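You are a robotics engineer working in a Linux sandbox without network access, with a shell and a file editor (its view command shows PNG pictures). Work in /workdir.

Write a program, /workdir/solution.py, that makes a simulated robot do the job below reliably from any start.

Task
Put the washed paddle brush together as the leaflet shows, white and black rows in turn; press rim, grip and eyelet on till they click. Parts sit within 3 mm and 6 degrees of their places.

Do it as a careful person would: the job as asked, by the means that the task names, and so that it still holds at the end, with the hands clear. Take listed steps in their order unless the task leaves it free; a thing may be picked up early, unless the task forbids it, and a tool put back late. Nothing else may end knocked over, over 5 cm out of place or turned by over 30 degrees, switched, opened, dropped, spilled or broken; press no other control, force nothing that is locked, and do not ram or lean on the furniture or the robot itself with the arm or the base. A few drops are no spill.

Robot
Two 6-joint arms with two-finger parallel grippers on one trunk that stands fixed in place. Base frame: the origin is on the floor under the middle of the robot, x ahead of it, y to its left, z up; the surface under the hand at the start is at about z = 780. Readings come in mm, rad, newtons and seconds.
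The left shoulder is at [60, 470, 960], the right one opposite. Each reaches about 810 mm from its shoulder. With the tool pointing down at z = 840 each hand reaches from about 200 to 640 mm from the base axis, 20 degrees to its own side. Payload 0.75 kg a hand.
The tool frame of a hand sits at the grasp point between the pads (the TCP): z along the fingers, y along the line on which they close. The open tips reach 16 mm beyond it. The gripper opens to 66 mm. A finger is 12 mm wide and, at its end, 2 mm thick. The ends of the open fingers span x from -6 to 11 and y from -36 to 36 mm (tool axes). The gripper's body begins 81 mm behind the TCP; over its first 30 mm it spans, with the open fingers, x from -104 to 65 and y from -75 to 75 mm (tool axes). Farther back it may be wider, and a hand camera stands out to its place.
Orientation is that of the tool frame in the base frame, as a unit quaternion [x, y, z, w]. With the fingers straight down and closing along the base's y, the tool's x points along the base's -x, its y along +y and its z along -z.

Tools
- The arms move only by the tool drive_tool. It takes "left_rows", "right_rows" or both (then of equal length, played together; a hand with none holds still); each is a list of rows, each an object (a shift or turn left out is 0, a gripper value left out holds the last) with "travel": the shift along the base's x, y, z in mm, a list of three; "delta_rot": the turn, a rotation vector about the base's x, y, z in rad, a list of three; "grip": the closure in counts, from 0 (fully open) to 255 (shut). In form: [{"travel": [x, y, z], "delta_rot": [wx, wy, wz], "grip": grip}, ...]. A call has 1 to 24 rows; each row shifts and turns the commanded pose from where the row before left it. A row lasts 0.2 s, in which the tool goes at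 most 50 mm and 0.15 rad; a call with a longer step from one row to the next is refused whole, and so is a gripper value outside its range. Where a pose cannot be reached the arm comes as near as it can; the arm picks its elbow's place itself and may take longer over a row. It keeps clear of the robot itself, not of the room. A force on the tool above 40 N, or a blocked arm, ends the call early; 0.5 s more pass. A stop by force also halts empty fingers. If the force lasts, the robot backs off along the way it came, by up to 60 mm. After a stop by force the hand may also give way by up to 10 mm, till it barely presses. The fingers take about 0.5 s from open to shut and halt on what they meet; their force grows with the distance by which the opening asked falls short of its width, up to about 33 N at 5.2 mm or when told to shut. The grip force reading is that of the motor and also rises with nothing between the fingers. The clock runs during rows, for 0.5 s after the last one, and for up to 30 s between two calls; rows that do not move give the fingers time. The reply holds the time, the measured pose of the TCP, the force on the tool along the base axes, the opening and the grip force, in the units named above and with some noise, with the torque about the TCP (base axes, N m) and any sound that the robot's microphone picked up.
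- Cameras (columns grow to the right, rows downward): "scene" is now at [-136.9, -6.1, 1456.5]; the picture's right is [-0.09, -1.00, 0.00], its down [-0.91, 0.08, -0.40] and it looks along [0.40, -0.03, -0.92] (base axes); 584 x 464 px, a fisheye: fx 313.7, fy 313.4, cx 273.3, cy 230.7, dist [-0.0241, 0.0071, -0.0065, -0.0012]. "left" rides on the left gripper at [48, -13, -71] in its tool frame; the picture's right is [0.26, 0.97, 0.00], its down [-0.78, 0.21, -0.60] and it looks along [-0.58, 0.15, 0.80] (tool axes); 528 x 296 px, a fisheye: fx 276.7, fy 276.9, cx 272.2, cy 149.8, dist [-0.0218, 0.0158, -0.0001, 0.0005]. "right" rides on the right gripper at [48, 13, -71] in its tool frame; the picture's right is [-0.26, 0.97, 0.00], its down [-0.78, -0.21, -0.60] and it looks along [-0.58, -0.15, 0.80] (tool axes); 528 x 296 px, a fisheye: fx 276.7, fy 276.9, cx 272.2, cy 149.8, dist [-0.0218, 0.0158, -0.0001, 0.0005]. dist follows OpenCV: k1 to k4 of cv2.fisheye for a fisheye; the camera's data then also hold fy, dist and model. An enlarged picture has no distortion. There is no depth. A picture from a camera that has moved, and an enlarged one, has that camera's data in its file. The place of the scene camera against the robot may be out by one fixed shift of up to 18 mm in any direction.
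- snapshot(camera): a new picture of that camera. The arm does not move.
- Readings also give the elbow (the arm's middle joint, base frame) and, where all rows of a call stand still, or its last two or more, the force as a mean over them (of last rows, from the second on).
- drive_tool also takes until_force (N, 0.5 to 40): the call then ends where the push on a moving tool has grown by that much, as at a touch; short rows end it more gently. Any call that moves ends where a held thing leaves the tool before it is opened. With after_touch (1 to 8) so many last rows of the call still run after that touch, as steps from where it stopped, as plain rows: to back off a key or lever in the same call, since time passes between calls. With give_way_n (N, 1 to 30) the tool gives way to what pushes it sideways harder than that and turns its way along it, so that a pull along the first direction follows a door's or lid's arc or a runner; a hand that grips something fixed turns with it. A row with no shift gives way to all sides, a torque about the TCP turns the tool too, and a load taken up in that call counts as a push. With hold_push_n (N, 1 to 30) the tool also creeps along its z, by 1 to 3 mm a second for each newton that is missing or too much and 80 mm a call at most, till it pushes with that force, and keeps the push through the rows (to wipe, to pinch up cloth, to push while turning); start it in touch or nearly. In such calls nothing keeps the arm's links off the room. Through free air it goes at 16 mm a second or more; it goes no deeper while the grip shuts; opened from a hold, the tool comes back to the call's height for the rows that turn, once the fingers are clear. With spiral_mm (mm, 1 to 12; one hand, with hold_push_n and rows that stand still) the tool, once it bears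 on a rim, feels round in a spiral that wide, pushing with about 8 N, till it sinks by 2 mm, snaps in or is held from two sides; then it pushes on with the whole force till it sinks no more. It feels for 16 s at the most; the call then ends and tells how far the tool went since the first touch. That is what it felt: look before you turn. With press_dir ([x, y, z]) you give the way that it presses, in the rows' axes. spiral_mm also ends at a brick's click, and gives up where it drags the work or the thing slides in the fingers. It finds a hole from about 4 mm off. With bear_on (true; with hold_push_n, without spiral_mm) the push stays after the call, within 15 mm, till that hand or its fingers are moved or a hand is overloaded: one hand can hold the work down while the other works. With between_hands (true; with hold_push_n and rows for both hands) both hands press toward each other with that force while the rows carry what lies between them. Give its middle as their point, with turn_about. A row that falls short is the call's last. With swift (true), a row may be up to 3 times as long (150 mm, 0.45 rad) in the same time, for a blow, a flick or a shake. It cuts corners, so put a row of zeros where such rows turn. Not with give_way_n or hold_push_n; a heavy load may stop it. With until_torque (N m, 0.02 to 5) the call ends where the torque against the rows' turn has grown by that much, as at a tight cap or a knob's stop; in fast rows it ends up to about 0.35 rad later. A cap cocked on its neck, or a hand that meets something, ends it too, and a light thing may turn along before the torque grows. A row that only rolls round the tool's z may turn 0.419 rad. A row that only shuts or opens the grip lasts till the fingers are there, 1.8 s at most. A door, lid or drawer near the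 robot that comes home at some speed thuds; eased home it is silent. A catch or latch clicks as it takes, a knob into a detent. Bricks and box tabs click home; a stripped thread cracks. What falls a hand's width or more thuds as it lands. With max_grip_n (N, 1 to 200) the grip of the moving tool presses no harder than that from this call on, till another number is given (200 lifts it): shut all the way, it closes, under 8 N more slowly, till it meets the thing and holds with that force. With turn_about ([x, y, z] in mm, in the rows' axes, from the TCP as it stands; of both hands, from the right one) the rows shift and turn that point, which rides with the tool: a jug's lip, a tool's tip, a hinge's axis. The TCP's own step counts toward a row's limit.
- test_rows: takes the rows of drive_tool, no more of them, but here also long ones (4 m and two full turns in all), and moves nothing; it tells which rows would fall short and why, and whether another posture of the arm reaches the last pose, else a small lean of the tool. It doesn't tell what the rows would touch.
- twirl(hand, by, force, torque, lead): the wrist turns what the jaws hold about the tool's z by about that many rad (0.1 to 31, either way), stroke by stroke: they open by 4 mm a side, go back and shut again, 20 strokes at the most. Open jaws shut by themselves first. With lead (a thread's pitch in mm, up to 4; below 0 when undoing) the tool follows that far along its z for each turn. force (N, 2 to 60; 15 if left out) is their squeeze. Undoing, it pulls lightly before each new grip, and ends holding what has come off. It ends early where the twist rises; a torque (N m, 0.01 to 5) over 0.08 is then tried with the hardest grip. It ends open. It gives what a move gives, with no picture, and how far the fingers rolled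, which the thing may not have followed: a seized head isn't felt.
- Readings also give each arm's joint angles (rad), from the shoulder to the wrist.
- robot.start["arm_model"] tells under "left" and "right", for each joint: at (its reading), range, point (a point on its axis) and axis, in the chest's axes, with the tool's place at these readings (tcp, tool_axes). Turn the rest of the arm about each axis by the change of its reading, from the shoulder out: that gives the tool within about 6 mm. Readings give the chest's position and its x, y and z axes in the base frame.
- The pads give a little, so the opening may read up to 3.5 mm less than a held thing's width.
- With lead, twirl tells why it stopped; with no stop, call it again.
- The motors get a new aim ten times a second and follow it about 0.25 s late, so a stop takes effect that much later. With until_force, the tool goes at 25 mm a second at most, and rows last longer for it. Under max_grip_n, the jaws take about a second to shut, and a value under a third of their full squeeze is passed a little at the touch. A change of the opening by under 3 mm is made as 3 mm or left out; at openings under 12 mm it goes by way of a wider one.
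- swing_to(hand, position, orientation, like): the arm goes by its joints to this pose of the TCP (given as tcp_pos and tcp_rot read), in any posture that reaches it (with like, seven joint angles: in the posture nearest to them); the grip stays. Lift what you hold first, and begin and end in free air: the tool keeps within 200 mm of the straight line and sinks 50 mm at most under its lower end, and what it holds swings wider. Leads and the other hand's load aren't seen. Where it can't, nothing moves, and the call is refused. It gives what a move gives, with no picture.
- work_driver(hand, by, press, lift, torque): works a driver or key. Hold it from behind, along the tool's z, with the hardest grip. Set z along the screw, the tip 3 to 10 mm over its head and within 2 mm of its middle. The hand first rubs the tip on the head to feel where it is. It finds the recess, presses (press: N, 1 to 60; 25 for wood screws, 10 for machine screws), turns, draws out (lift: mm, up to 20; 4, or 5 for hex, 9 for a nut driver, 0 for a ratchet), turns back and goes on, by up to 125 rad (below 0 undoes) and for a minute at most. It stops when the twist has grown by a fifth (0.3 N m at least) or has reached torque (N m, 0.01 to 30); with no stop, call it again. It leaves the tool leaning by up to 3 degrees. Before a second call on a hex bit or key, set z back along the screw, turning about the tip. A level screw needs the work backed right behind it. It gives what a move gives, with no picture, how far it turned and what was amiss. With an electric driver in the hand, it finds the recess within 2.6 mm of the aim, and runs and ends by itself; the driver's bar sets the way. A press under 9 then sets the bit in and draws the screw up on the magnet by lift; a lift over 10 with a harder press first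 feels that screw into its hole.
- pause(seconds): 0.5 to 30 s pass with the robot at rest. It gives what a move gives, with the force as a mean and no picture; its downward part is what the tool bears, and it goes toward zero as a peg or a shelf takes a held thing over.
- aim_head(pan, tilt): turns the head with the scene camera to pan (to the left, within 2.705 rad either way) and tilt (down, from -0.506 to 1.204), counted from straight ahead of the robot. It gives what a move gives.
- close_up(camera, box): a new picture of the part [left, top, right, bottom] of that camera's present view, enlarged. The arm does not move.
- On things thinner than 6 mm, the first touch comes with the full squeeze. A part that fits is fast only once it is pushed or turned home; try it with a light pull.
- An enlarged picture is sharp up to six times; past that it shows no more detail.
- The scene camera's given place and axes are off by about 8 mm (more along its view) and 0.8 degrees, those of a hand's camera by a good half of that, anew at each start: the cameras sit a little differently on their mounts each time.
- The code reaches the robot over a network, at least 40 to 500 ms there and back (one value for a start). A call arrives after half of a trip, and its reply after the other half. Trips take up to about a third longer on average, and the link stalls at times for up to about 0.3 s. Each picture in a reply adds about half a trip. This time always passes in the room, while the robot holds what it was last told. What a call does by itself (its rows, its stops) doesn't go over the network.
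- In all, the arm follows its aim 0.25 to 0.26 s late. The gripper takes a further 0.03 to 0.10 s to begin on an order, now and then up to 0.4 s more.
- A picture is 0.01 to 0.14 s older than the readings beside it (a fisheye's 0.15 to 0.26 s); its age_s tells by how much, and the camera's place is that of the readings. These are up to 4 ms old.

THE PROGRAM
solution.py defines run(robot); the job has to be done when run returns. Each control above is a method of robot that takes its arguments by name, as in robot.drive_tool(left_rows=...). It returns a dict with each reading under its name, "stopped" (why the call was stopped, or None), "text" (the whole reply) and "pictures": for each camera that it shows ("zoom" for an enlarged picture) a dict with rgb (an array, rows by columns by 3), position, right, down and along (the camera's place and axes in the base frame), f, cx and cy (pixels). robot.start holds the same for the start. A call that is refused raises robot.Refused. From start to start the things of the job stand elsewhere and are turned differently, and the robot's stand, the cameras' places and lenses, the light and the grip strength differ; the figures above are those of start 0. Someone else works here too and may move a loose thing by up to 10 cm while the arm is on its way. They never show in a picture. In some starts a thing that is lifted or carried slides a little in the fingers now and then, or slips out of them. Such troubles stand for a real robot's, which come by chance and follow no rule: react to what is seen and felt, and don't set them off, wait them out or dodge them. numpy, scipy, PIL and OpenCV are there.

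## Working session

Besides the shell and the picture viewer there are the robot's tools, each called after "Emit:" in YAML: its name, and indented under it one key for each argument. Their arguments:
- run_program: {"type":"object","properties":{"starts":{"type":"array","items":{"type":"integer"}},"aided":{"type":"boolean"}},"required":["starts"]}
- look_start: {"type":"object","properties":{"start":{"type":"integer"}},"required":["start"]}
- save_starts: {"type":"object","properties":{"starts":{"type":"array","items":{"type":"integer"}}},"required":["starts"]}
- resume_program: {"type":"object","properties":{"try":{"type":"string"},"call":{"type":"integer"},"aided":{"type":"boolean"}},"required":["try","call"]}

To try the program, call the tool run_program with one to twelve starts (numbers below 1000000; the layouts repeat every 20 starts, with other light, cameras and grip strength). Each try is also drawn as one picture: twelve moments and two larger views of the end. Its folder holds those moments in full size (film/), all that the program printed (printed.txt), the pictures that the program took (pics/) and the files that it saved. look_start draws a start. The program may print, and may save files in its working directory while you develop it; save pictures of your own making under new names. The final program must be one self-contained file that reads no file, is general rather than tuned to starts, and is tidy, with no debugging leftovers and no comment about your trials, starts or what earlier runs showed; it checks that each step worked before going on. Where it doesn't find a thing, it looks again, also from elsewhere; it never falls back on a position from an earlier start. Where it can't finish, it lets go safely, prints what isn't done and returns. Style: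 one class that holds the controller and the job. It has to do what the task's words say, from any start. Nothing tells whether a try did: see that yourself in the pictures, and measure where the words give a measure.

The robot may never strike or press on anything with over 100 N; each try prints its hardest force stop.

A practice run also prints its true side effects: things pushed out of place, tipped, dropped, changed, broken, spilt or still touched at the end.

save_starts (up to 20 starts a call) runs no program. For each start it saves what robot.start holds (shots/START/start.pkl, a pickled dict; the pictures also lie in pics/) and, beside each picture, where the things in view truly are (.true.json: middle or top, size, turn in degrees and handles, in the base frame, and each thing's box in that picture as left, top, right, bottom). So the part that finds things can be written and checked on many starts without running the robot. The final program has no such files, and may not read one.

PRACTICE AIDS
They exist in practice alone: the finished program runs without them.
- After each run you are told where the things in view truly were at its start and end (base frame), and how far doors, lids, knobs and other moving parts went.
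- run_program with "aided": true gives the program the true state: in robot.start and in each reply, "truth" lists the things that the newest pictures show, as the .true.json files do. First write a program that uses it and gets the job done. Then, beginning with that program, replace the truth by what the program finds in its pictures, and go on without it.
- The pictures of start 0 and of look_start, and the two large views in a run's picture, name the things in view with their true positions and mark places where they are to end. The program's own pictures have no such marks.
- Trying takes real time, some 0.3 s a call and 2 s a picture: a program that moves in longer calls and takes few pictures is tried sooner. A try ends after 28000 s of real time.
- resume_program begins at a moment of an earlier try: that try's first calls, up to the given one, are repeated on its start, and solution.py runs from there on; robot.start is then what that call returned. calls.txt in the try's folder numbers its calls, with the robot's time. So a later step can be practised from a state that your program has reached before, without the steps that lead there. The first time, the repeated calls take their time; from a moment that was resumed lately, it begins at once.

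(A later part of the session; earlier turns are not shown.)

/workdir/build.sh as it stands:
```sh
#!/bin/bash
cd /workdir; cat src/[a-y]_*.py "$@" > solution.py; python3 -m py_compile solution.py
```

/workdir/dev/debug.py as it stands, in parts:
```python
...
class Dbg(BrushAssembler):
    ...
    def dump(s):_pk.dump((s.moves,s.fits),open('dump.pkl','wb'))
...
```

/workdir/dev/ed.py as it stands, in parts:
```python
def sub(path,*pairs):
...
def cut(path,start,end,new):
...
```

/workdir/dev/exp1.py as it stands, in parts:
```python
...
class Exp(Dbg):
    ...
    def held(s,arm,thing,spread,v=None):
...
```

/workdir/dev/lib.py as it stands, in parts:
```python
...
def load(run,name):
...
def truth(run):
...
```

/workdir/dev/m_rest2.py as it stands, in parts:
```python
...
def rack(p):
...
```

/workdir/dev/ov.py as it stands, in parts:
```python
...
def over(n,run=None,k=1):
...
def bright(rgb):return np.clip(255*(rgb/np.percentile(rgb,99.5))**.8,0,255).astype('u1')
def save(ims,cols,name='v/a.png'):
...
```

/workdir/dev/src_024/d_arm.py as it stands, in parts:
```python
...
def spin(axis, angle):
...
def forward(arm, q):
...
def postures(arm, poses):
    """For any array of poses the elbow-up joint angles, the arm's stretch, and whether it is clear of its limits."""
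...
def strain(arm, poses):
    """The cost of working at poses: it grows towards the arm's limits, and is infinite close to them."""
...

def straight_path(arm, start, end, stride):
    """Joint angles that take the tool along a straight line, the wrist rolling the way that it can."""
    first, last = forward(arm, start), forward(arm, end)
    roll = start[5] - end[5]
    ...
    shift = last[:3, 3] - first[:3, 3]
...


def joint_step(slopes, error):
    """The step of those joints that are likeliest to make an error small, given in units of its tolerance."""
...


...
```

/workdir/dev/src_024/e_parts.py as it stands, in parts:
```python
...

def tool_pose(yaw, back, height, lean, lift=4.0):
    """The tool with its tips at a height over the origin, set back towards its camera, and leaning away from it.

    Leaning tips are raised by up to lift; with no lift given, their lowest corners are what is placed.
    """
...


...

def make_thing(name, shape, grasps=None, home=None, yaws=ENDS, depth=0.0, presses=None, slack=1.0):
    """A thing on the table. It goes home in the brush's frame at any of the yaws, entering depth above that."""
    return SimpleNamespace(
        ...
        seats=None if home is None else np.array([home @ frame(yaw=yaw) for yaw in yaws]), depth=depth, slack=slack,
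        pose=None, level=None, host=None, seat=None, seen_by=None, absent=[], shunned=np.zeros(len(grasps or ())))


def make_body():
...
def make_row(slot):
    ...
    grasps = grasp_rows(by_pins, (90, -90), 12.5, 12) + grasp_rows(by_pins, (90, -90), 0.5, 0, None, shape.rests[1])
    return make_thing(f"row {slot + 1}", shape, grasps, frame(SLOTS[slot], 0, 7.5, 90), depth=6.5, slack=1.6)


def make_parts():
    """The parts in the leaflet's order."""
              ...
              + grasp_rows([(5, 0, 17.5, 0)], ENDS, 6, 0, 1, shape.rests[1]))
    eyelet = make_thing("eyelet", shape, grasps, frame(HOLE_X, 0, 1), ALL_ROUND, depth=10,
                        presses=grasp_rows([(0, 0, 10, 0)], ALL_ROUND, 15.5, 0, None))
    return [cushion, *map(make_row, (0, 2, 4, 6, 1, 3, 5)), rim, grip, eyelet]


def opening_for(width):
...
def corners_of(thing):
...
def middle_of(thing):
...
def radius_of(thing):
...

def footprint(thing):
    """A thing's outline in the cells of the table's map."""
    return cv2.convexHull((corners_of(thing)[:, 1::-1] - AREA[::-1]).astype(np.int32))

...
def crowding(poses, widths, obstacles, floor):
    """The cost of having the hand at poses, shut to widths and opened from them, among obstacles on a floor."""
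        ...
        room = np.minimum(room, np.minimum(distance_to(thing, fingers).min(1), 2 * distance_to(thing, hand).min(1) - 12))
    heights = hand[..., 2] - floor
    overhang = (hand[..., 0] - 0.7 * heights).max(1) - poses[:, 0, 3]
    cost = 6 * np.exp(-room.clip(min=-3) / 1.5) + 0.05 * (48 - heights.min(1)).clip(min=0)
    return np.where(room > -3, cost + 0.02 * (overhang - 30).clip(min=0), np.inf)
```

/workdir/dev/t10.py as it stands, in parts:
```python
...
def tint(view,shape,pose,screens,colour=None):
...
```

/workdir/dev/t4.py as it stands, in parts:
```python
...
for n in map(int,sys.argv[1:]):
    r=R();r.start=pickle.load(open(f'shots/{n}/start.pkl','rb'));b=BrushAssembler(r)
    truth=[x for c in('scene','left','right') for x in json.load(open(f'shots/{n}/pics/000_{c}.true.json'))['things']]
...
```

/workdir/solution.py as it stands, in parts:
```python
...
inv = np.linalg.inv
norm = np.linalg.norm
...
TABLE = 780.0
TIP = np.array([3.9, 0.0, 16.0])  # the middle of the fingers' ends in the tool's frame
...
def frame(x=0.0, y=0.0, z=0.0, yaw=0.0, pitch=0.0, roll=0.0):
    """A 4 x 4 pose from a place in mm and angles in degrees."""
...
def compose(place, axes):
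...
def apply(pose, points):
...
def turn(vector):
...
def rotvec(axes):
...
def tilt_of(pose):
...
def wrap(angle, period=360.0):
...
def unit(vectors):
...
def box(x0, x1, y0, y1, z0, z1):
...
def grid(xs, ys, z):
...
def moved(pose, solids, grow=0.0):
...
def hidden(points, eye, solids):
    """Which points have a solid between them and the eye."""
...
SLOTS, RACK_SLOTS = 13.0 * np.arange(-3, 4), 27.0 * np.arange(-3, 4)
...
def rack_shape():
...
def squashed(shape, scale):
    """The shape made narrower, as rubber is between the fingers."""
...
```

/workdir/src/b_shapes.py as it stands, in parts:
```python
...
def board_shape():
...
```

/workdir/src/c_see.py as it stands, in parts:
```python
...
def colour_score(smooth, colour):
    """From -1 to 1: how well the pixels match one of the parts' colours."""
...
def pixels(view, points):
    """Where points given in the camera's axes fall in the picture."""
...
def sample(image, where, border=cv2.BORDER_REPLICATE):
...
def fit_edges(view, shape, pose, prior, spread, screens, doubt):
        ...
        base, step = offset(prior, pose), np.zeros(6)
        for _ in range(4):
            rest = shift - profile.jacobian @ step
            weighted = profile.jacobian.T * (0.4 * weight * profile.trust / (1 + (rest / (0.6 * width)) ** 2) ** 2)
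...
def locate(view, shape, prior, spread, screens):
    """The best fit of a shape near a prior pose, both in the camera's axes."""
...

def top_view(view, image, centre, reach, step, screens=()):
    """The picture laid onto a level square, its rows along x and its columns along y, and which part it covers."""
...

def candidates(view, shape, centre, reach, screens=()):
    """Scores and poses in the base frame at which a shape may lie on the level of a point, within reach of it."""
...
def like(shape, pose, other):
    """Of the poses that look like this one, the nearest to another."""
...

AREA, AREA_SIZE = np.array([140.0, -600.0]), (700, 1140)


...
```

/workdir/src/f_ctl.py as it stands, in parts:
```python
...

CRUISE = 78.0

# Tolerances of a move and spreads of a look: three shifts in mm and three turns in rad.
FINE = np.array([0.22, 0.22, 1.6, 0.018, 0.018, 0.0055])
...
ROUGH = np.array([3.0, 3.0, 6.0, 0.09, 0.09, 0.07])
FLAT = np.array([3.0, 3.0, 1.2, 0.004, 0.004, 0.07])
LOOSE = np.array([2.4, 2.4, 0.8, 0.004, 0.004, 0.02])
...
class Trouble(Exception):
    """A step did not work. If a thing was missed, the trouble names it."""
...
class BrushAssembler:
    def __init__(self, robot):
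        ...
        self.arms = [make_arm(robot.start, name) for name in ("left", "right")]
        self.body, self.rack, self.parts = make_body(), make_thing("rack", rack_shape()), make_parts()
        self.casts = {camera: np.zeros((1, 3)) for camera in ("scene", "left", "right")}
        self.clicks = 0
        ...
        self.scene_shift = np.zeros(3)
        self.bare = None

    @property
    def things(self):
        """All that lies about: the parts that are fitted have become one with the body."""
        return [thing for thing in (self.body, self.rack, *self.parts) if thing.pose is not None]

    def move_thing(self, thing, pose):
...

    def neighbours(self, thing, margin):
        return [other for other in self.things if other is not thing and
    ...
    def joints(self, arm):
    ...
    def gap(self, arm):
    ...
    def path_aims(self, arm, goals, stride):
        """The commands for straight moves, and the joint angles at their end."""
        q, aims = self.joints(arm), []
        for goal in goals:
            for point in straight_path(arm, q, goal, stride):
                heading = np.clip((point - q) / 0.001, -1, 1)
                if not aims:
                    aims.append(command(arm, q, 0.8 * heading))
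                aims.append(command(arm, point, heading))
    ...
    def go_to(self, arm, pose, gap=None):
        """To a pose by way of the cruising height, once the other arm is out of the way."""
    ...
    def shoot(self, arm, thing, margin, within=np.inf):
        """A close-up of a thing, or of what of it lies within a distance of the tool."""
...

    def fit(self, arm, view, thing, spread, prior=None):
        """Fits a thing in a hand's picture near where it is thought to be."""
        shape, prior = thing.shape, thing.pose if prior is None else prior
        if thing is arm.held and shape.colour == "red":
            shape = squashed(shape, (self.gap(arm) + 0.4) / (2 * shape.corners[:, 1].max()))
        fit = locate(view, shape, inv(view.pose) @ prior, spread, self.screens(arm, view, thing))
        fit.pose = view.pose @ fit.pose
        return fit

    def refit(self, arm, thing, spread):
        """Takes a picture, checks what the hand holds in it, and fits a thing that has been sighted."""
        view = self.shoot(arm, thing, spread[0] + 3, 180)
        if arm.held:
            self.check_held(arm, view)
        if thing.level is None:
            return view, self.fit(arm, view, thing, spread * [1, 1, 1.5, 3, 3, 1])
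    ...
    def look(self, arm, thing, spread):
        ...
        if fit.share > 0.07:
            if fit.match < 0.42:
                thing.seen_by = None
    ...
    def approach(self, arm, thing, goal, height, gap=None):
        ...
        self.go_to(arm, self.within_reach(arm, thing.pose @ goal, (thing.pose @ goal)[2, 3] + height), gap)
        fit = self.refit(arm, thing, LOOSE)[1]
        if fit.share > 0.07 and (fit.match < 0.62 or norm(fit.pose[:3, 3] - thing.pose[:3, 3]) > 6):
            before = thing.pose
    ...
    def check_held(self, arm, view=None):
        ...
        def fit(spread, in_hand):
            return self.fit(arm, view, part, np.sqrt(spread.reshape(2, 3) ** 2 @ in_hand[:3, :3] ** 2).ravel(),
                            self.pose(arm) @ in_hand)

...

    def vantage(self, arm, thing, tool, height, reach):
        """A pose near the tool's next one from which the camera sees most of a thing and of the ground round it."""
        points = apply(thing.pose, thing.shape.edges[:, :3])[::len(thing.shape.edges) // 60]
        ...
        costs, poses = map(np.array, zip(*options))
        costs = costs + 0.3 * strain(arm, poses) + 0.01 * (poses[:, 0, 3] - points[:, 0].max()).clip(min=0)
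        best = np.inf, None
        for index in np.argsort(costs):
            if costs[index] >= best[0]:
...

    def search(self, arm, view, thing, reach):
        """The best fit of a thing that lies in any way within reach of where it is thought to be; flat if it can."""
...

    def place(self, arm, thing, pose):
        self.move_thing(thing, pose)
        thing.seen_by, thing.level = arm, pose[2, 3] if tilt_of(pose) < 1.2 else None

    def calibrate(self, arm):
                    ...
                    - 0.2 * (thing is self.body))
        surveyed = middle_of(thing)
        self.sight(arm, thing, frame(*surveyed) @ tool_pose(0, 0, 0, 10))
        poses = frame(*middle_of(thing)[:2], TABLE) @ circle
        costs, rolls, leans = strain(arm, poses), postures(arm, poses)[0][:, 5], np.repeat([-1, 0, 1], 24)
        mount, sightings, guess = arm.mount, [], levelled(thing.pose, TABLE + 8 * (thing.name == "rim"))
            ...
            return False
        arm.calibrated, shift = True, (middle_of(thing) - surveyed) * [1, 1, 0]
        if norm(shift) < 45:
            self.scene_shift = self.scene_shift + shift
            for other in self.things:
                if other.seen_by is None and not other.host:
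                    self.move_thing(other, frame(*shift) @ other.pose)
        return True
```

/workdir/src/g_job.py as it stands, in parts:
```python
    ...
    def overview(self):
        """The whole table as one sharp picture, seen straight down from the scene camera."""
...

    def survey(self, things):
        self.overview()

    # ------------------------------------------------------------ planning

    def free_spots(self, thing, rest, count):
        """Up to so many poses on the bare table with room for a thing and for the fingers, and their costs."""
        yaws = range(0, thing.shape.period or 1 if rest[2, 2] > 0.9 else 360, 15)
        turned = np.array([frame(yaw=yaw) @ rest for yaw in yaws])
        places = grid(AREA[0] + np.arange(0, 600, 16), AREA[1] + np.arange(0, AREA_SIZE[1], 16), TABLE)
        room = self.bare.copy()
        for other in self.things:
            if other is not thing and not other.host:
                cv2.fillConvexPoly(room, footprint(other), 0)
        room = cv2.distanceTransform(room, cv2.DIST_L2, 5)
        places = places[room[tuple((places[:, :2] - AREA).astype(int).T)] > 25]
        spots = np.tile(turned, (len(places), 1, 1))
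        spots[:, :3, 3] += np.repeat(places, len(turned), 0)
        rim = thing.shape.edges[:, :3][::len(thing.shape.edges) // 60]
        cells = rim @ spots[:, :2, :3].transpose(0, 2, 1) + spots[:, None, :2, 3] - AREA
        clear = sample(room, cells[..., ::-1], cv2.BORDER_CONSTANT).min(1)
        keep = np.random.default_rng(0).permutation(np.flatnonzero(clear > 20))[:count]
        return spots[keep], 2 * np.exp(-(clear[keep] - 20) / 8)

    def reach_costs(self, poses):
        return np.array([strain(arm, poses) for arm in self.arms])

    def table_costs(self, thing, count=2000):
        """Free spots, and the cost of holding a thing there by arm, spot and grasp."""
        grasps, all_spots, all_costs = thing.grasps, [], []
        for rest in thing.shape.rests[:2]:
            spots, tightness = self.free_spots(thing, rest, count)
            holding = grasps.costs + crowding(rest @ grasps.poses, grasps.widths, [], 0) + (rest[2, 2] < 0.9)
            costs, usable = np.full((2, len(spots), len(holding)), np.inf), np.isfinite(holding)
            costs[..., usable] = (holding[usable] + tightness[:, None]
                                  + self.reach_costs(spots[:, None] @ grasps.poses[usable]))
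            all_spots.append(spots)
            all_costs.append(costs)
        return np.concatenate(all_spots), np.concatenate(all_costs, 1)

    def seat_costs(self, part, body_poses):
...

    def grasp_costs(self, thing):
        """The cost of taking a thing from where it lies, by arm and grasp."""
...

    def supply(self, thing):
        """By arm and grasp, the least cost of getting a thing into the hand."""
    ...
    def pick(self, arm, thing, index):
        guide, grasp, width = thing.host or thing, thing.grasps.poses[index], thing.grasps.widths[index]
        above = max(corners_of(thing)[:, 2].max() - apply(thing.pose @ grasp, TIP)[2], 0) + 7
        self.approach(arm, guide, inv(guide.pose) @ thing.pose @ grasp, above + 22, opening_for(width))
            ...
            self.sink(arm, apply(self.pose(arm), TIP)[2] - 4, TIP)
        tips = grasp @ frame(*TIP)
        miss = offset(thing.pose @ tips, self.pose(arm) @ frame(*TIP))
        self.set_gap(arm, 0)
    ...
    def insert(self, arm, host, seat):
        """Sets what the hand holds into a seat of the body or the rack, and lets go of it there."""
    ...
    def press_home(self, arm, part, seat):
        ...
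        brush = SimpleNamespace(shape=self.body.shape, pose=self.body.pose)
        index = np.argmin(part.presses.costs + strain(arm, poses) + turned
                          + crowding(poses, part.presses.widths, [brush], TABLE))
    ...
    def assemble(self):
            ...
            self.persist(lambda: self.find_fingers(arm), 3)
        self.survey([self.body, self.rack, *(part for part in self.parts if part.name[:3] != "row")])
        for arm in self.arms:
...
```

View /workdir/v/a.png

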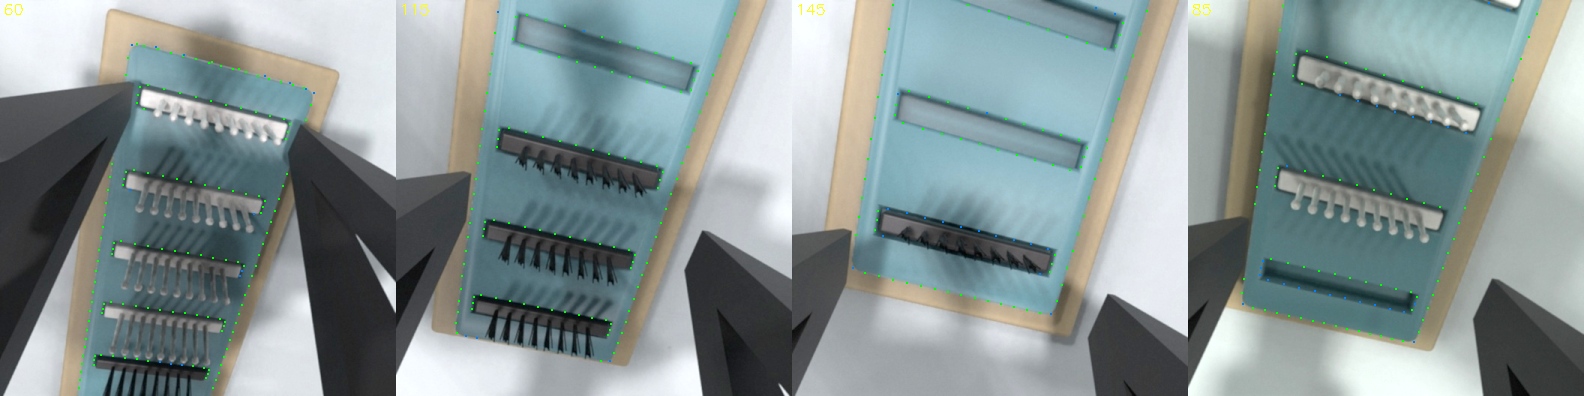

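```bash
cd /workdir; python3 - <<'E'
import sys;sys.path.insert(0,'dev')
from ed import *
# ---- paths
cut('src/d_arm.py','def straight_path(','def joint_step(','''def straight_path(arm, start, end, stride, dodge):
    """Joint angles that take the tool along a line, turning it about the vertical the way that the wrist can.

    For the poses on the way, dodge tells how far they have to keep back.
    """
    first, last = forward(arm, start), forward(arm, end)
    between, shift = last[:3, :3] @ first[:3, :3].T, last[:3, 3] - first[:3, 3]
    yaw = end[5] - start[5] - end[0] + start[0]
    yaw += wrap(np.arctan2(between[1, 0] - between[0, 1], between[0, 0] + between[1, 1]) - yaw, 2 * np.pi)
    swing = rotvec(spin(2, -yaw) @ between)
    count = int(np.ceil(max(norm(shift) / stride, np.hypot(norm(swing), yaw) / 0.135, 1e-6)))
    shares = np.r_[0, np.arange(0.5, count) / count, 1] if count > 1 else np.arange(2.0)
    poses = np.array([compose(first[:3, 3] + share * shift, spin(2, share * yaw) @ turn(share * swing) @ first[:3, :3])
                      for share in shares])
    back = dodge(poses)
    poses[:, 0, 3] -= (back - max(back[0], back[-1], 0)).clip(min=0)
    even = start + shares[:, None] * (end - start)
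    path = even + wrap(postures(arm, poses)[0] - even, 2 * np.pi)
    return np.vstack([path[1:-1].clip(*(arm.limits + [0.03, -0.03]).T), end])


''')
sub('src/f_ctl.py','''        q, aims = self.joints(arm), []
        for goal in goals:
            for point in straight_path(arm, q, goal, stride):
''','''        q, aims = self.joints(arm), []
        bulk = np.vstack([BULK, apply(arm.in_hand, arm.held.shape.corners)]) if arm.held else BULK
        for goal in goals:
            path = straight_path(arm, q + arm.bias, goal + arm.bias, stride, lambda poses: self.intrusion(poses, bulk))
            for point in path - arm.bias:
''','''    def neighbours(self, thing, margin):''','''    def intrusion(self, poses, points):
        """How far points that ride with poses come into the room that is kept clear in front of the leaflet."""
        x, y, z, one = inv(frame(*self.scene_shift) @ self.leaflet)
        depth = (x - LEAFLET_SLOPE * z + 12 * one) @ poses @ np.c_[points, np.ones(len(points))].T
        beside = np.abs(y @ poses @ np.c_[points, np.ones(len(points))].T) > LEAFLET_WIDTH / 2 + 12
        return np.where(beside, -100, depth).max(-1)

    def reach_cost(self, arm, poses):
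        depth = self.intrusion(poses, BULK)
        return strain(arm, poses) + np.where(depth < 6, 0.15 * (depth + 15).clip(min=0), np.inf)

    def neighbours(self, thing, margin):''','''        self.bare = None
''','''        self.bare, self.leaflet = None, frame(x=AREA[0] + AREA_SIZE[0])
''','''        self.body, self.rack, self.parts = make_body(), make_thing("rack", rack_shape()), make_parts()
''','''        self.rack, self.board = make_thing("rack", rack_shape()), make_thing("board", board_shape())
        self.body, self.parts, self.fitted = make_body(), make_parts(), []
''','(self.body, self.rack, *self.parts) if thing.pose','(self.body, self.rack, self.board, *self.parts) if thing.pose',
'''        costs = costs + 0.3 * strain(arm, poses) + 0.01 * (poses[:, 0, 3] - points[:, 0].max()).clip(min=0)
''','''        costs = costs + 0.3 * self.reach_cost(arm, poses)
''','''        costs, rolls, leans = strain(arm, poses), postures''','''        costs, rolls, leans = self.reach_cost(arm, poses), postures''')
sub('src/e_parts.py','''

def tool_pose(''','''
# The corners of the whole hand, from the fingertips to the wrist.
BULK = np.vstack([grid((4,), (-30, 30), 16), grid((-28, 28), (-75, 75), -81), grid((-104,), (-28, 28), -81),
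                  grid((64,), (-24, 24), -63), grid((-42, 42), (-42, 42), -200)])


def tool_pose(''','''    heights = hand[..., 2] - floor
    overhang = (hand[..., 0] - 0.7 * heights).max(1) - poses[:, 0, 3]
    cost = 6 * np.exp(-room.clip(min=-3) / 1.5) + 0.05 * (48 - heights.min(1)).clip(min=0)
    return np.where(room > -3, cost + 0.02 * (overhang - 30).clip(min=0), np.inf)''',
'''    cost = 6 * np.exp(-room.clip(min=-3) / 1.5) + 0.05 * (48 + floor - hand[..., 2].min(1)).clip(min=0)
    return np.where(room > -3, cost, np.inf)''',
'''def footprint(thing):
    """A thing's outline in the cells of the table's map."""
    return cv2.convexHull((corners_of(thing)[:, 1::-1] - AREA[::-1]).astype(np.int32))''','''def footprint(thing, origin, grow=0.0):
    """A thing's outline in the cells of the table's map."""
    corners = thing.shape.corners + grow * np.sign(thing.shape.corners - thing.shape.corners.mean(0))
    return cv2.convexHull((apply(thing.pose, corners)[:, :2] - origin)[:, ::-1].astype(np.int32))


def canted(grasps):
    """Each grasp upright and canted to either side, with the cost of that: a loose part turns with the pads."""
    shares = np.array([0, -0.5, 0.5, -1, 1])
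    angles = shares[:, None] * np.arcsin(7 / opening_for(grasps.widths))
    cants = np.array([[compose((0, 0, -2 * abs(share)), spin(0, angle)) for angle in row]
                      for share, row in zip(shares, angles)])
    return grasps.poses @ frame(*TIP) @ cants @ frame(*-TIP), 3 * np.abs(shares)[:, None]''',
'''depth=0.0, presses=None, slack=1.0):
    """A thing on the table. It goes home in the brush's frame at any of the yaws, entering depth above that."""''',
'''depth=0.0, presses=None, slack=1.0, sure=0.62):
    """A thing on the table. It goes home in the brush's frame at any of the yaws, entering depth above that.

    sure is the match of its edges that a good fit reaches.
    """''','''        pose=None, level=None, host=None,''','''        sure=sure, pose=None, level=None, host=None,''',
'''depth=6.5, slack=1.6)''','''depth=6.5, slack=1.6,
                      sure=0.52)''','''ALL_ROUND, depth=10,
''','''ALL_ROUND, depth=10, sure=0.52,
''')
# ---- pictures
sub('src/c_see.py','''def top_view(''','''def tint(view, shape, pose, screens, colour=None):
    """From -1 to 1: how well a colour, by default its own, shows on a shape."""
    points = apply(pose, shape.inside)
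    where = pixels(view, points)
    seen = ((where > 1) & (where < view.size - 2)).all(1) & ~hidden(points, np.zeros(3), screens)
    return colour_score(sample(view.smooth, where[None]), colour or shape.colour)[0, seen].sum() / max(seen.sum(), 1)


def top_view(''','''def candidates(view, shape, centre, reach, screens=()):''','''def candidates(view, shape, centre, reach, screens, count=3):''',
'''    for _ in range(4):
        row, column''','''    for _ in range(count):
        row, column''','''AREA, AREA_SIZE = np.array([140.0, -600.0]), (700, 1140)
''','''def meeting(eyes, points):
    """Where two lines of sight come closest, and how far apart they pass there."""
    rays = unit(np.subtract(points, eyes))
    lengths = np.linalg.lstsq(np.c_[rays[0], -rays[1]], eyes[1] - eyes[0], rcond=None)[0]
    nearest = eyes + lengths[:, None] * rays
    return nearest.mean(0), norm(nearest[0] - nearest[1])


AREA, AREA_SIZE = np.array([140.0, -600.0]), (700, 1140)
LEAFLET_WIDTH, LEAFLET_SLOPE = 420.0, 0.4
''')
open('/workdir/src/c_see.py','a').write('''

def bare_table(view):
    """A map of the area in cells of 1 mm: the table is the largest patch in it that has no sharp edge."""
    image = cv2.GaussianBlur(cv2.resize(view.smooth, AREA_SIZE[::-1], interpolation=cv2.INTER_AREA), (0, 0), 0.8)
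    plain = cv2.erode((np.hypot(*np.gradient(np.log(image), axis=(0, 1))).max(2) < 0.02).astype(np.uint8), None)
    labels = cv2.connectedComponents(plain, connectivity=4)[1]
    table = labels == np.bincount(labels[100:500, 300:][plain[100:500, 300:] > 0]).argmax()
    return cv2.morphologyEx(table.astype(np.uint8), cv2.MORPH_CLOSE, np.ones((7, 7)))


def leaflet_pose(bare):
    """The middle of the leaflet's foot, which is the longest straight stretch of the bare table's far end."""
    far = AREA_SIZE[0] - bare[::-1].argmax(0)
    ys = np.flatnonzero(far < AREA_SIZE[0] - 3)
    lines = [ys[np.abs(far[ys] - far[y] - slope * (ys - y)) < 3] for y in ys[::10] for slope in np.arange(-35, 36) / 100]
    foot = max(lines, key=len, default=[])
    if len(foot) < 160:
        return frame(x=AREA[0] + AREA_SIZE[0])
    (slope, start), left = np.polyfit(foot, far[foot], 1), foot[np.abs(foot - np.median(foot)) < 260].max()
    end = frame(*AREA + [start + slope * left, left], TABLE, -np.degrees(np.arctan(slope)))
    return end @ frame(y=4 - LEAFLET_WIDTH / 2)
''')
# ---- seeing with the hands
cut('src/f_ctl.py','''    def fit(self, arm, view''','''    def refit(''','''    def fit(self, arm, view, thing, spread, prior=None):
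        """Fits a thing in a hand's picture near where it is thought to be.

        The spread is in the base's axes, or in the tool's if the hand holds the thing.
        """
        shape, prior = thing.shape, thing.pose if prior is None else prior
        axes = (inv(self.pose(arm)) @ prior if thing is arm.held else prior)[:3, :3]
        if thing is arm.held and shape.colour == "red":
            shape = squashed(shape, (self.gap(arm) + 0.4) / (2 * shape.corners[:, 1].max()))
        screens = self.screens(arm, view, thing)
        fit = locate(view, shape, inv(view.pose) @ prior, np.sqrt(spread.reshape(2, 3) ** 2 @ axes ** 2).ravel(), screens)
        fit.tint, fit.pose = tint(view, shape, fit.pose, screens), view.pose @ fit.pose
        return fit

''')
sub('src/f_ctl.py','''            if fit.match < 0.42:''','''            if fit.match < thing.sure - 0.2:''',
'''        fit = self.refit(arm, thing, LOOSE)[1]
        if fit.share > 0.07 and (fit.match < 0.62 or''','''        fit = self.refit(arm, thing, LOOSE)[1]
        if fit.share > 0.07 and (fit.match < thing.sure or''',
'''            return self.fit(arm, view, part, np.sqrt(spread.reshape(2, 3) ** 2 @ in_hand[:3, :3] ** 2).ravel(),
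                            self.pose(arm) @ in_hand)''','''            return self.fit(arm, view, part, spread, self.pose(arm) @ in_hand)''',
'''    def vantage(self, arm, thing, tool, height, reach):
        """A pose near the tool's next one from which the camera sees most of a thing and of the ground round it."""''',
'''    def vantage(self, arm, thing, tool, height, reach, last_eye=None):
        """A pose near the tool's next one from which the camera sees most of a thing and of the ground round it.

        Given the place of the last look, it is seen from another side.
        """''','''        best = np.inf, None
        for index in np.argsort(costs):''','''        if last_eye is not None:
            rays = unit((poses @ arm.mount)[:, :3, 3] - middle_of(thing))
            costs += 12 * (0.55 - norm(rays - unit(last_eye - middle_of(thing)), axis=1)).clip(min=0)
        best = np.inf, None
        for index in np.argsort(costs):''')
cut('src/f_ctl.py','''    def search(self''','''    def place(self''','''    def search(self, arm, view, thing, reach, level=None):
        """The best fit of a thing that lies in any way near where it is thought to be, flat if it can; or None."""
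        screens, levels = self.screens(arm, view, thing), LEVELS if level is None else [level]
        found = [candidates(view, thing.shape, np.r_[middle_of(thing)[:2], TABLE + height], reach, screens)
                 for height in levels]
        free = ROUGH if level is None else np.r_[FLAT[:3], ROUGH[3:]]
        tries = [(0, free, pose) for _, pose in sorted(sum(found, []), key=lambda option: -option[0])[:3]]
        if arm.calibrated:
            tries += [(0.2 if thing in (self.body, self.rack) else 0.04, FLAT, pose) for _, pose in found[0][:2]]
        fits = [(bonus, self.fit(arm, view, thing, spread, like(thing.shape, pose, thing.pose)))
                for bonus, spread, pose in tries]
        fits = [(bonus + fit.match, fit) for bonus, fit in fits
                if fit.match > thing.sure - 0.07 and fit.share > 0.15 and fit.tint > -0.1]
        return max(fits, key=lambda option: option[0], default=(0, None))[1]

    def sight(self, arm, thing, tool):
        """Goes and finds a thing with the hand's camera; if it is not there, looks for it from higher up."""
        for height, reach in ((62, 40), (170, 130), (62, 30)):
            self.go_to(arm, self.vantage(arm, thing, tool, height, reach), None if arm.held else 66)
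            view = self.shoot(arm, thing, reach)
            fit = self.search(arm, view, thing, reach)
            if fit and reach > 100:
                self.move_thing(thing, fit.pose)
            elif fit:
                if radius_of(thing) < 40:
                    view, fit = self.second_sight(arm, view, thing, tool, fit)
                if fit:
                    return self.adopt(arm, view, thing, fit.pose)
            elif reach != 40:
                break
        raise Trouble(f"the {thing.name} was not found", thing)

    def second_sight(self, arm, first, thing, tool, fit):
        """One picture does not tell how far off a small thing is: looks again from another side."""
        before, thing.pose = thing.pose, fit.pose
        self.go_to(arm, self.vantage(arm, thing, tool, 62, 15, first.pose[:3, 3]))
        view = self.shoot(arm, thing, 22)
        fit, middles = self.search(arm, view, thing, 25), [middle_of(thing)]
        if fit:
            thing.pose = fit.pose
            point, miss = meeting(np.array([first.pose[:3, 3], view.pose[:3, 3]]), [*middles, middle_of(thing)])
            rest = min(thing.shape.rests, key=lambda rest: abs(rest[2, 2] - fit.pose[2, 2]))
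            level = point[2] - apply(rest, thing.shape.corners.mean(0))[2] - TABLE
            fit = self.search(arm, view, thing, 20, level) if miss < 4 and -45 < level < 35 else None
        thing.pose = before
        return view, fit

    def realign(self, shift):
        """A sighting tells by how much the view from the head is out, which holds for all that rests on that view."""
        self.scene_shift = self.scene_shift + shift * [1, 1, 0]
        for other in self.things:
            if other.seen_by is None and not other.host:
                self.move_thing(other, frame(*shift[:2]) @ other.pose)

    def adopt(self, arm, view, thing, pose):
        """Takes over a sighting, with what it tells about the things close by."""
        shift, fresh = apply(pose, thing.shape.corners).mean(0) - middle_of(thing), thing.surveyed
        self.place(arm, thing, pose)
        if fresh and norm(shift[:2]) < (15 if arm.calibrated else 45):
            self.realign(shift)
        for other in [] if arm.held else self.neighbours(thing, 15):
            if other.seen_by is not arm and not other.host:
                flat = other in (self.body, self.rack, self.board) and arm.calibrated
                fit = self.fit(arm, view, other, (FLAT if flat else ROUGH) * [2, 2, 1, 1, 1, 1])
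                if fit.match > 0.6 and fit.share > (0.08 if other is self.board else 0.25) and fit.tint > 0:
                    self.move_thing(other, fit.pose)
                    other.seen_by = None

''')
sub('src/f_ctl.py','''        thing.seen_by, thing.level = arm, pose[2, 3] if tilt_of(pose) < 1.2 else None''','''        thing.seen_by, thing.surveyed, thing.level = arm, False, pose[2, 3] if tilt_of(pose) < 1.2 else None''',
'''        surveyed = middle_of(thing)
        self.sight(arm, thing, frame(*surveyed) @ tool_pose(0, 0, 0, 10))
''','''        self.sight(arm, thing, frame(*middle_of(thing)) @ tool_pose(0, 0, 0, 10))
        sighted = middle_of(thing)
''','''        arm.calibrated, shift = True, (middle_of(thing) - surveyed) * [1, 1, 0]
        if norm(shift) < 45:
            self.scene_shift = self.scene_shift + shift
            for other in self.things:
                if other.seen_by is None and not other.host:
                    self.move_thing(other, frame(*shift) @ other.pose)
        return True''','''        arm.calibrated = True
        self.realign(middle_of(thing) - sighted)
        return True''','''CRUISE = 78.0
''','''CRUISE = 78.0
LEVELS = (0, 8, 16, -13, -27)  # a thing may lie on the table, on other things, or on a lower top beside it
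''')
sub('src/e_parts.py','seen_by=None, absent=[], shunned','seen_by=None, surveyed=False, absent=[],\n        shunned')
# ---- the job
cut('src/g_job.py','''    def survey(self, things):''','''    # ------------------------------------------------------------ planning''','''    def survey(self, things):
        """Finds things in the view from the head, shunning the places where the hands have looked in vain."""
        view, first = self.overview(), self.bare is None
        if first:
            self.bare = bare_table(view)
            self.leaflet = leaflet_pose(self.bare)
        view.pose, origin = frame(*self.scene_shift) @ view.pose, AREA + self.scene_shift[:2]
        top = cv2.convexHull(cv2.findNonZero(self.bare))
        leaflet = box(0, 150, -LEAFLET_WIDTH / 2, LEAFLET_WIDTH / 2, 0, 265) + np.outer(np.eye(6)[0], [0, 0, 0.5, 0])
        screens = [moved(frame(*self.scene_shift) @ self.leaflet, [leaflet]),
                   [box(0, origin[0] + top[..., 1].min() - 15, -1000, 1000, TABLE, TABLE + 10)]]
        for thing in things:
            rows = [moved(other.pose, other.shape.solids, 3) for other in self.things
                    if thing in self.rows and other is not thing and other in (self.body, *self.rows)]
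            found = candidates(view, thing.shape, np.r_[origin + np.divide(AREA_SIZE, 2), TABLE], AREA_SIZE[1] / 2,
                               moved(inv(view.pose), np.vstack(screens + rows)), 25)
            thing.pose = max(found, key=lambda option: option[0] - sum(
                0.3 for place in thing.absent if norm(apply(option[1], thing.shape.corners.mean(0)) - place) < 45))[1]
            cell = (middle_of(thing)[:2] - origin)[::-1].tolist()
            if cv2.pointPolygonTest(top, cell, True) < -12:
                level = LEVELS[-1]
            else:
                level = 8 * (thing in self.parts and cv2.pointPolygonTest(footprint(self.board, origin), cell, False) > 0)
            sight = view.pose[:3, 3] - middle_of(thing)
            self.move_thing(thing, frame(*sight * level / sight[2]) @ thing.pose)
            thing.seen_by, thing.surveyed = None, True
        if first:
            self.map_table(top, origin)
            self.sort_rows(view)

    def map_table(self, top, origin):
        """Counts the places of the things that will be taken away as bare table."""
        for thing in self.things:
            if thing not in (self.rack, self.board):
                cv2.fillConvexPoly(self.bare, footprint(thing, origin, 8), 1)
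        self.bare &= cv2.fillConvexPoly(np.zeros_like(self.bare), top, 1)

    def sort_rows(self, view):
        """Tells the white rows in the rack from the black ones, and deals them out from its ends inwards."""
        def brightness(x):
            points = apply(inv(view.pose) @ self.rack.pose, grid((x - 1, x, x + 1), range(-15, 16, 3), 22))
            return sample(view.smooth, pixels(view, points)[None]).min(2).mean()

        slots = sorted(RACK_SLOTS, key=brightness, reverse=True)
        whites = sum(row.shape.colour == "light" for row in self.rows)
        for row, x in zip(self.rows, sorted(slots[:whites], key=abs)[::-1] + sorted(slots[whites:], key=abs)):
            row.host, row.seat = self.rack, frame(x, 0, 11, 90)
            row.pose = self.rack.pose @ row.seat

''')
sub('src/g_job.py','''        places = grid(AREA[0] + np.arange(0, 600, 16), AREA[1] + np.arange(0, AREA_SIZE[1], 16), TABLE)
        room = self.bare.copy()''','''        room, origin = self.bare.copy(), AREA + self.scene_shift[:2]''','footprint(other), 0)','footprint(other, origin), 0)',
'''        places = places[room[tuple((places[:, :2] - AREA).astype(int).T)] > 25]
''','''        cells = 16 * np.argwhere(room[::16, ::16] > 25)
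        places = np.c_[origin + cells, np.full(len(cells), TABLE)]
''','spots[:, None, :2, 3] - AREA','spots[:, None, :2, 3] - origin',
'np.array([strain(arm, poses) for arm in self.arms])','np.array([self.reach_cost(arm, poses) for arm in self.arms])',
'''part.presses.costs + strain(arm, poses)''','''part.presses.costs + self.reach_cost(arm, poses)''',
'''        self.survey([self.body, self.rack, *(part for part in self.parts if part.name[:3] != "row")])''',
'''        self.survey([self.board, self.rack, self.body, *(part for part in self.parts if part not in self.rows)])''')
cut('src/g_job.py','''    def grasp_costs(''','''    def supply(''','''    def grasp_options(self, thing):
        """The tool's poses in a thing's frame by cant and grasp, and by arm the cost of taking it so from where it is."""
        (options, costs), floor = canted(thing.grasps), min(TABLE, corners_of(thing)[:, 2].min())
        poses, obstacles = thing.pose @ options[:1 if thing.host else None], self.neighbours(thing, 120)
        leans = np.degrees(np.arccos(-poses[..., 2, 2].clip(-1, 1)))
        costs = (costs[:len(poses)] + [crowding(row, thing.grasps.widths, obstacles, floor) for row in poses]
                 + (leans / 40) ** 2 + np.where(leans < 55, thing.shunned, np.inf))
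        return options, costs + self.reach_costs(poses)

    def grasp_costs(self, thing):
        return self.grasp_options(thing)[1].min(1)

''')
sub('src/g_job.py','''        guide, grasp, width = thing.host or thing, thing.grasps.poses[index], thing.grasps.widths[index]
''','''        guide, width, (options, costs) = thing.host or thing, thing.grasps.widths[index], self.grasp_options(thing)
        grasp = options[costs[self.arms.index(arm), :, index].argmin(), index]
''','''        tips = grasp @ frame(*TIP)
''','''        tips = thing.grasps.poses[index] @ frame(*TIP)
''')
sub('src/f_ctl.py','''        self.casts =''','''        self.rows = [part for part in self.parts if part.name.startswith("row")]
        self.casts =''')
E
cat > dev/t11.py <<'E'
import sys
exec(open('solution.py').read());import ov,pickle,time
class R:pass
ims=[]
for n in map(int,sys.argv[1:]):
    r=R();r.start=pickle.load(open(f'shots/{n}/start.pkl','rb'));b=BrushAssembler(r);v=ov.over(n);b.overview=lambda:v;t=time.time()
    C=candidates;got=[]
    def candidates(*a):
        f=C(*a);got.append(f);return f
    T=[b.board,b.rack,b.body,*(p for p in b.parts if p not in b.rows)];b.survey(T);candidates=C
    tr={k:x for x in v.truth.values() for k in('board','rack','body','cushion','rim','grip','eyelet','leaflet') if x['name'].endswith(k)};sh=tr['rack']['centre']-middle_of(b.rack);out=[]
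    for th,f in zip(T,got):
        second=[s for s,p in f if norm(apply(p,th.shape.corners.mean(0))-apply(f[0][1],th.shape.corners.mean(0)))>40]
        out.append('%s %.2f/%.2f %s'%(th.name[:3],f[0][0],max(second,default=0),'%.0f'%norm((tr[th.name]['centre']-middle_of(th)-sh)[:2]) if th.name in tr else '?'))
    print(n,'%.0fs'%(time.time()-t),sh[:2].round(),*out,[int(round((x.pose[1,3]-b.rack.pose[1,3])/27)) for x in b.rows],flush=True)
    im=ov.bright(cv2.resize(v.rgb,AREA_SIZE[::-1],interpolation=cv2.INTER_AREA));im[b.bare>0]=im[b.bare>0]*[.7,1,.7]
    for th in b.things:cv2.polylines(im,[footprint(th,AREA)],True,(0,0,255),2)
    cv2.polylines(im,[(apply(b.leaflet,[(90,-210,0),(0,-210,0),(0,210,0),(90,210,0)])[:,:2]-AREA)[:,::-1].astype('i4')],False,(255,0,0),3)
    im=cv2.resize(im[::-1,::-1],None,fx=.33,fy=.33,interpolation=cv2.INTER_AREA);cv2.putText(im,str(n),(3,18),0,.7,(255,255,0),2);ims.append(im)
    pickle.dump((b.bare,b.leaflet,{x.name:(x.pose,x.seat) for x in b.things},tr,sh),open('/tmp/sv%d.pkl'%n,'wb'))
ov.save(ims,4)
E
./build.sh dev/debug.py; python3 dev/t11.py $(seq 0 19)
```

```text
0 26s [ 8. 16.] boa 1.36/0.84 3 rac 0.97/0.66 0 bod 1.12/0.60 2 cus 1.18/0.48 8 rim 1.30/0.72 5 gri 1.11/0.83 3 eye 1.46/0.74 6 [3, 2, 1, 0, -1, -2, -3]
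1 28s [-7. 20.] boa 1.46/0.84 7 rac 1.02/0.69 0 bod 1.01/0.58 4 cus 1.34/0.75 5 rim 1.33/0.68 9 gri 1.29/0.79 4 eye 1.21/0.70 3 [3, 2, 1, 0, -1, -2, -3]
2 28s [ 3. -4.] boa 1.47/0.86 15 rac 0.90/0.66 0 bod 0.88/0.61 11 cus 1.18/0.70 13 rim 1.30/0.72 16 gri 1.31/0.82 10 eye 1.02/0.90 13 [3, 2, 1, 0, -1, -2, -3]
3 29s [-14. -32.] boa 1.30/0.73 18 rac 0.92/0.68 0 bod 0.93/0.58 13 cus 1.31/0.52 15 rim 1.31/0.66 19 gri 1.00/0.88 23 eye 1.42/0.98 18 [3, 2, 1, 0, -1, -2, -3]
4 28s [ -6. -31.] boa 1.36/0.86 8 rac 0.94/0.66 0 bod 0.99/0.58 7 cus 1.13/0.52 11 rim 1.34/0.68 9 gri 1.08/0.81 9 eye 1.44/0.73 10 [-3, 3, 2, 1, 0, -1, -2]
5 27s [-6. -1.] boa 1.11/0.70 16 rac 0.92/0.65 0 bod 0.74/0.56 8 cus 1.20/0.59 10 rim 1.26/0.46 15 gri 1.14/0.83 8 eye 0.99/0.92 491 [3, 2, 1, 0, -1, -2, -3]
6 28s [-19. -19.] boa 1.42/0.82 9 rac 1.01/0.72 0 bod 1.00/0.57 9 cus 1.29/0.56 7 rim 1.27/0.65 9 gri 1.34/0.95 8 eye 1.14/0.73 8 [3, 2, 1, 0, -1, -2, -3]
7 30s [-16.   0.] boa 1.44/0.86 6 rac 1.05/0.70 0 bod 0.91/0.59 4 cus 1.32/0.54 6 rim 1.32/0.64 8 gri 1.28/0.79 6 eye 0.90/0.73 8 [3, 2, 1, 0, -1, -2, -3]
8 28s [  4. -21.] boa 1.45/0.88 8 rac 0.96/0.69 0 bod 0.91/0.59 5 cus 1.22/0.67 8 rim 1.35/0.63 8 gri 1.30/0.77 7 eye 1.16/0.87 10 [3, 2, 1, 0, -1, -2, -3]
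9 30s [3. 6.] boa 1.45/0.83 3 rac 1.03/0.67 0 bod 0.87/0.60 0 cus 1.22/0.43 9 rim 1.36/0.44 2 gri 1.09/0.75 2 eye 1.31/0.78 2 [3, 2, 1, 0, -1, -2, -3]
10 35s [ -6. -22.] boa 1.31/0.76 13 rac 0.94/0.70 0 bod 0.84/0.57 10 cus 1.26/0.61 12 rim 1.22/0.50 14 gri 1.15/0.85 15 eye 1.08/0.74 22 [3, 2, 1, 0, -1, -2, -3]
11 34s [-7. -8.] boa 1.09/0.71 18 rac 0.85/0.67 0 bod 0.86/0.54 12 cus 1.20/0.54 10 rim 1.10/0.65 18 gri 1.22/0.69 13 eye 1.25/0.96 27 [-3, 2, 1, 0, -1, -2, 3]
12 37s [11. -2.] boa 1.53/0.83 3 rac 1.03/0.70 0 bod 0.99/0.59 0 cus 1.23/0.70 4 rim 1.34/0.61 1 gri 1.37/0.85 2 eye 1.01/0.71 5 [3, 2, 1, 0, -1, -2, -3]
13 40s [-18. -22.] boa 1.39/0.85 11 rac 0.97/0.71 0 bod 0.93/0.57 8 cus 1.28/0.53 7 rim 1.28/0.62 11 gri 1.22/0.84 11 eye 1.15/0.72 16 [3, 2, 1, 0, -1, -2, -3]
14 29s [ 12. -18.] boa 1.27/0.80 12 rac 1.05/0.71 0 bod 0.95/0.63 4 cus 1.12/0.47 15 rim 1.33/0.59 13 gri 1.11/0.91 12 eye 1.31/0.78 7 [3, 2, 1, 0, -1, -2, -3]
15 30s [ 2. -0.] boa 1.26/0.88 7 rac 1.08/0.71 0 bod 1.04/0.57 6 cus 1.16/0.56 5 rim 1.37/0.71 6 gri 1.16/0.78 7 eye 1.26/0.77 6 [3, 2, 1, 0, -1, -2, -3]
16 31s [-16. -11.] boa 1.41/0.80 8 rac 1.03/0.74 0 bod 1.06/0.59 6 cus 1.28/0.58 11 rim 1.32/0.68 10 gri 1.04/0.81 6 eye 1.24/0.74 7 [3, 2, 1, 0, -1, -2, -3]
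17 29s [  1. -21.] boa 1.23/0.73 15 rac 0.90/0.68 0 bod 0.79/0.57 9 cus 1.19/0.51 11 rim 1.26/0.49 16 gri 1.09/0.64 19 eye 1.43/0.98 18 [-3, 3, 2, 0, 1, -1, -2]
Still running in the background as job /tmp/bash_jobs.1000/73b679187158 (pid 6203).
```

View /workdir/v/a.png

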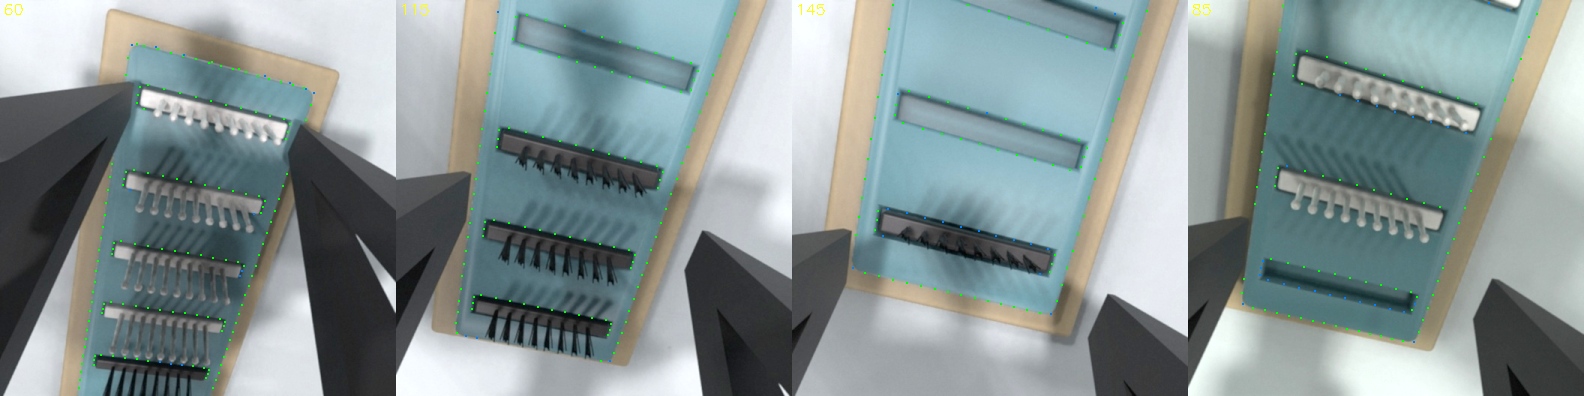

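```bash
tail -2 /tmp/bash_jobs.1000/73b679187158/stdout
```

```text
18 32s [0. 4.] boa 1.48/0.84 6 rac 1.04/0.72 0 bod 0.86/0.61 3 cus 1.23/0.56 6 rim 1.30/0.46 6 gri 0.90/0.74 3 eye 1.36/0.69 9 [3, 2, 1, 0, -1, -2, -3]
19 29s [  2. -10.] boa 1.14/0.81 14 rac 0.99/0.68 0 bod 0.84/0.56 7 cus 0.98/0.53 13 rim 1.22/0.48 16 gri 1.03/0.78 19 eye 1.14/0.73 10 [-3, 2, 1, 0, -1, -2, 3]
```

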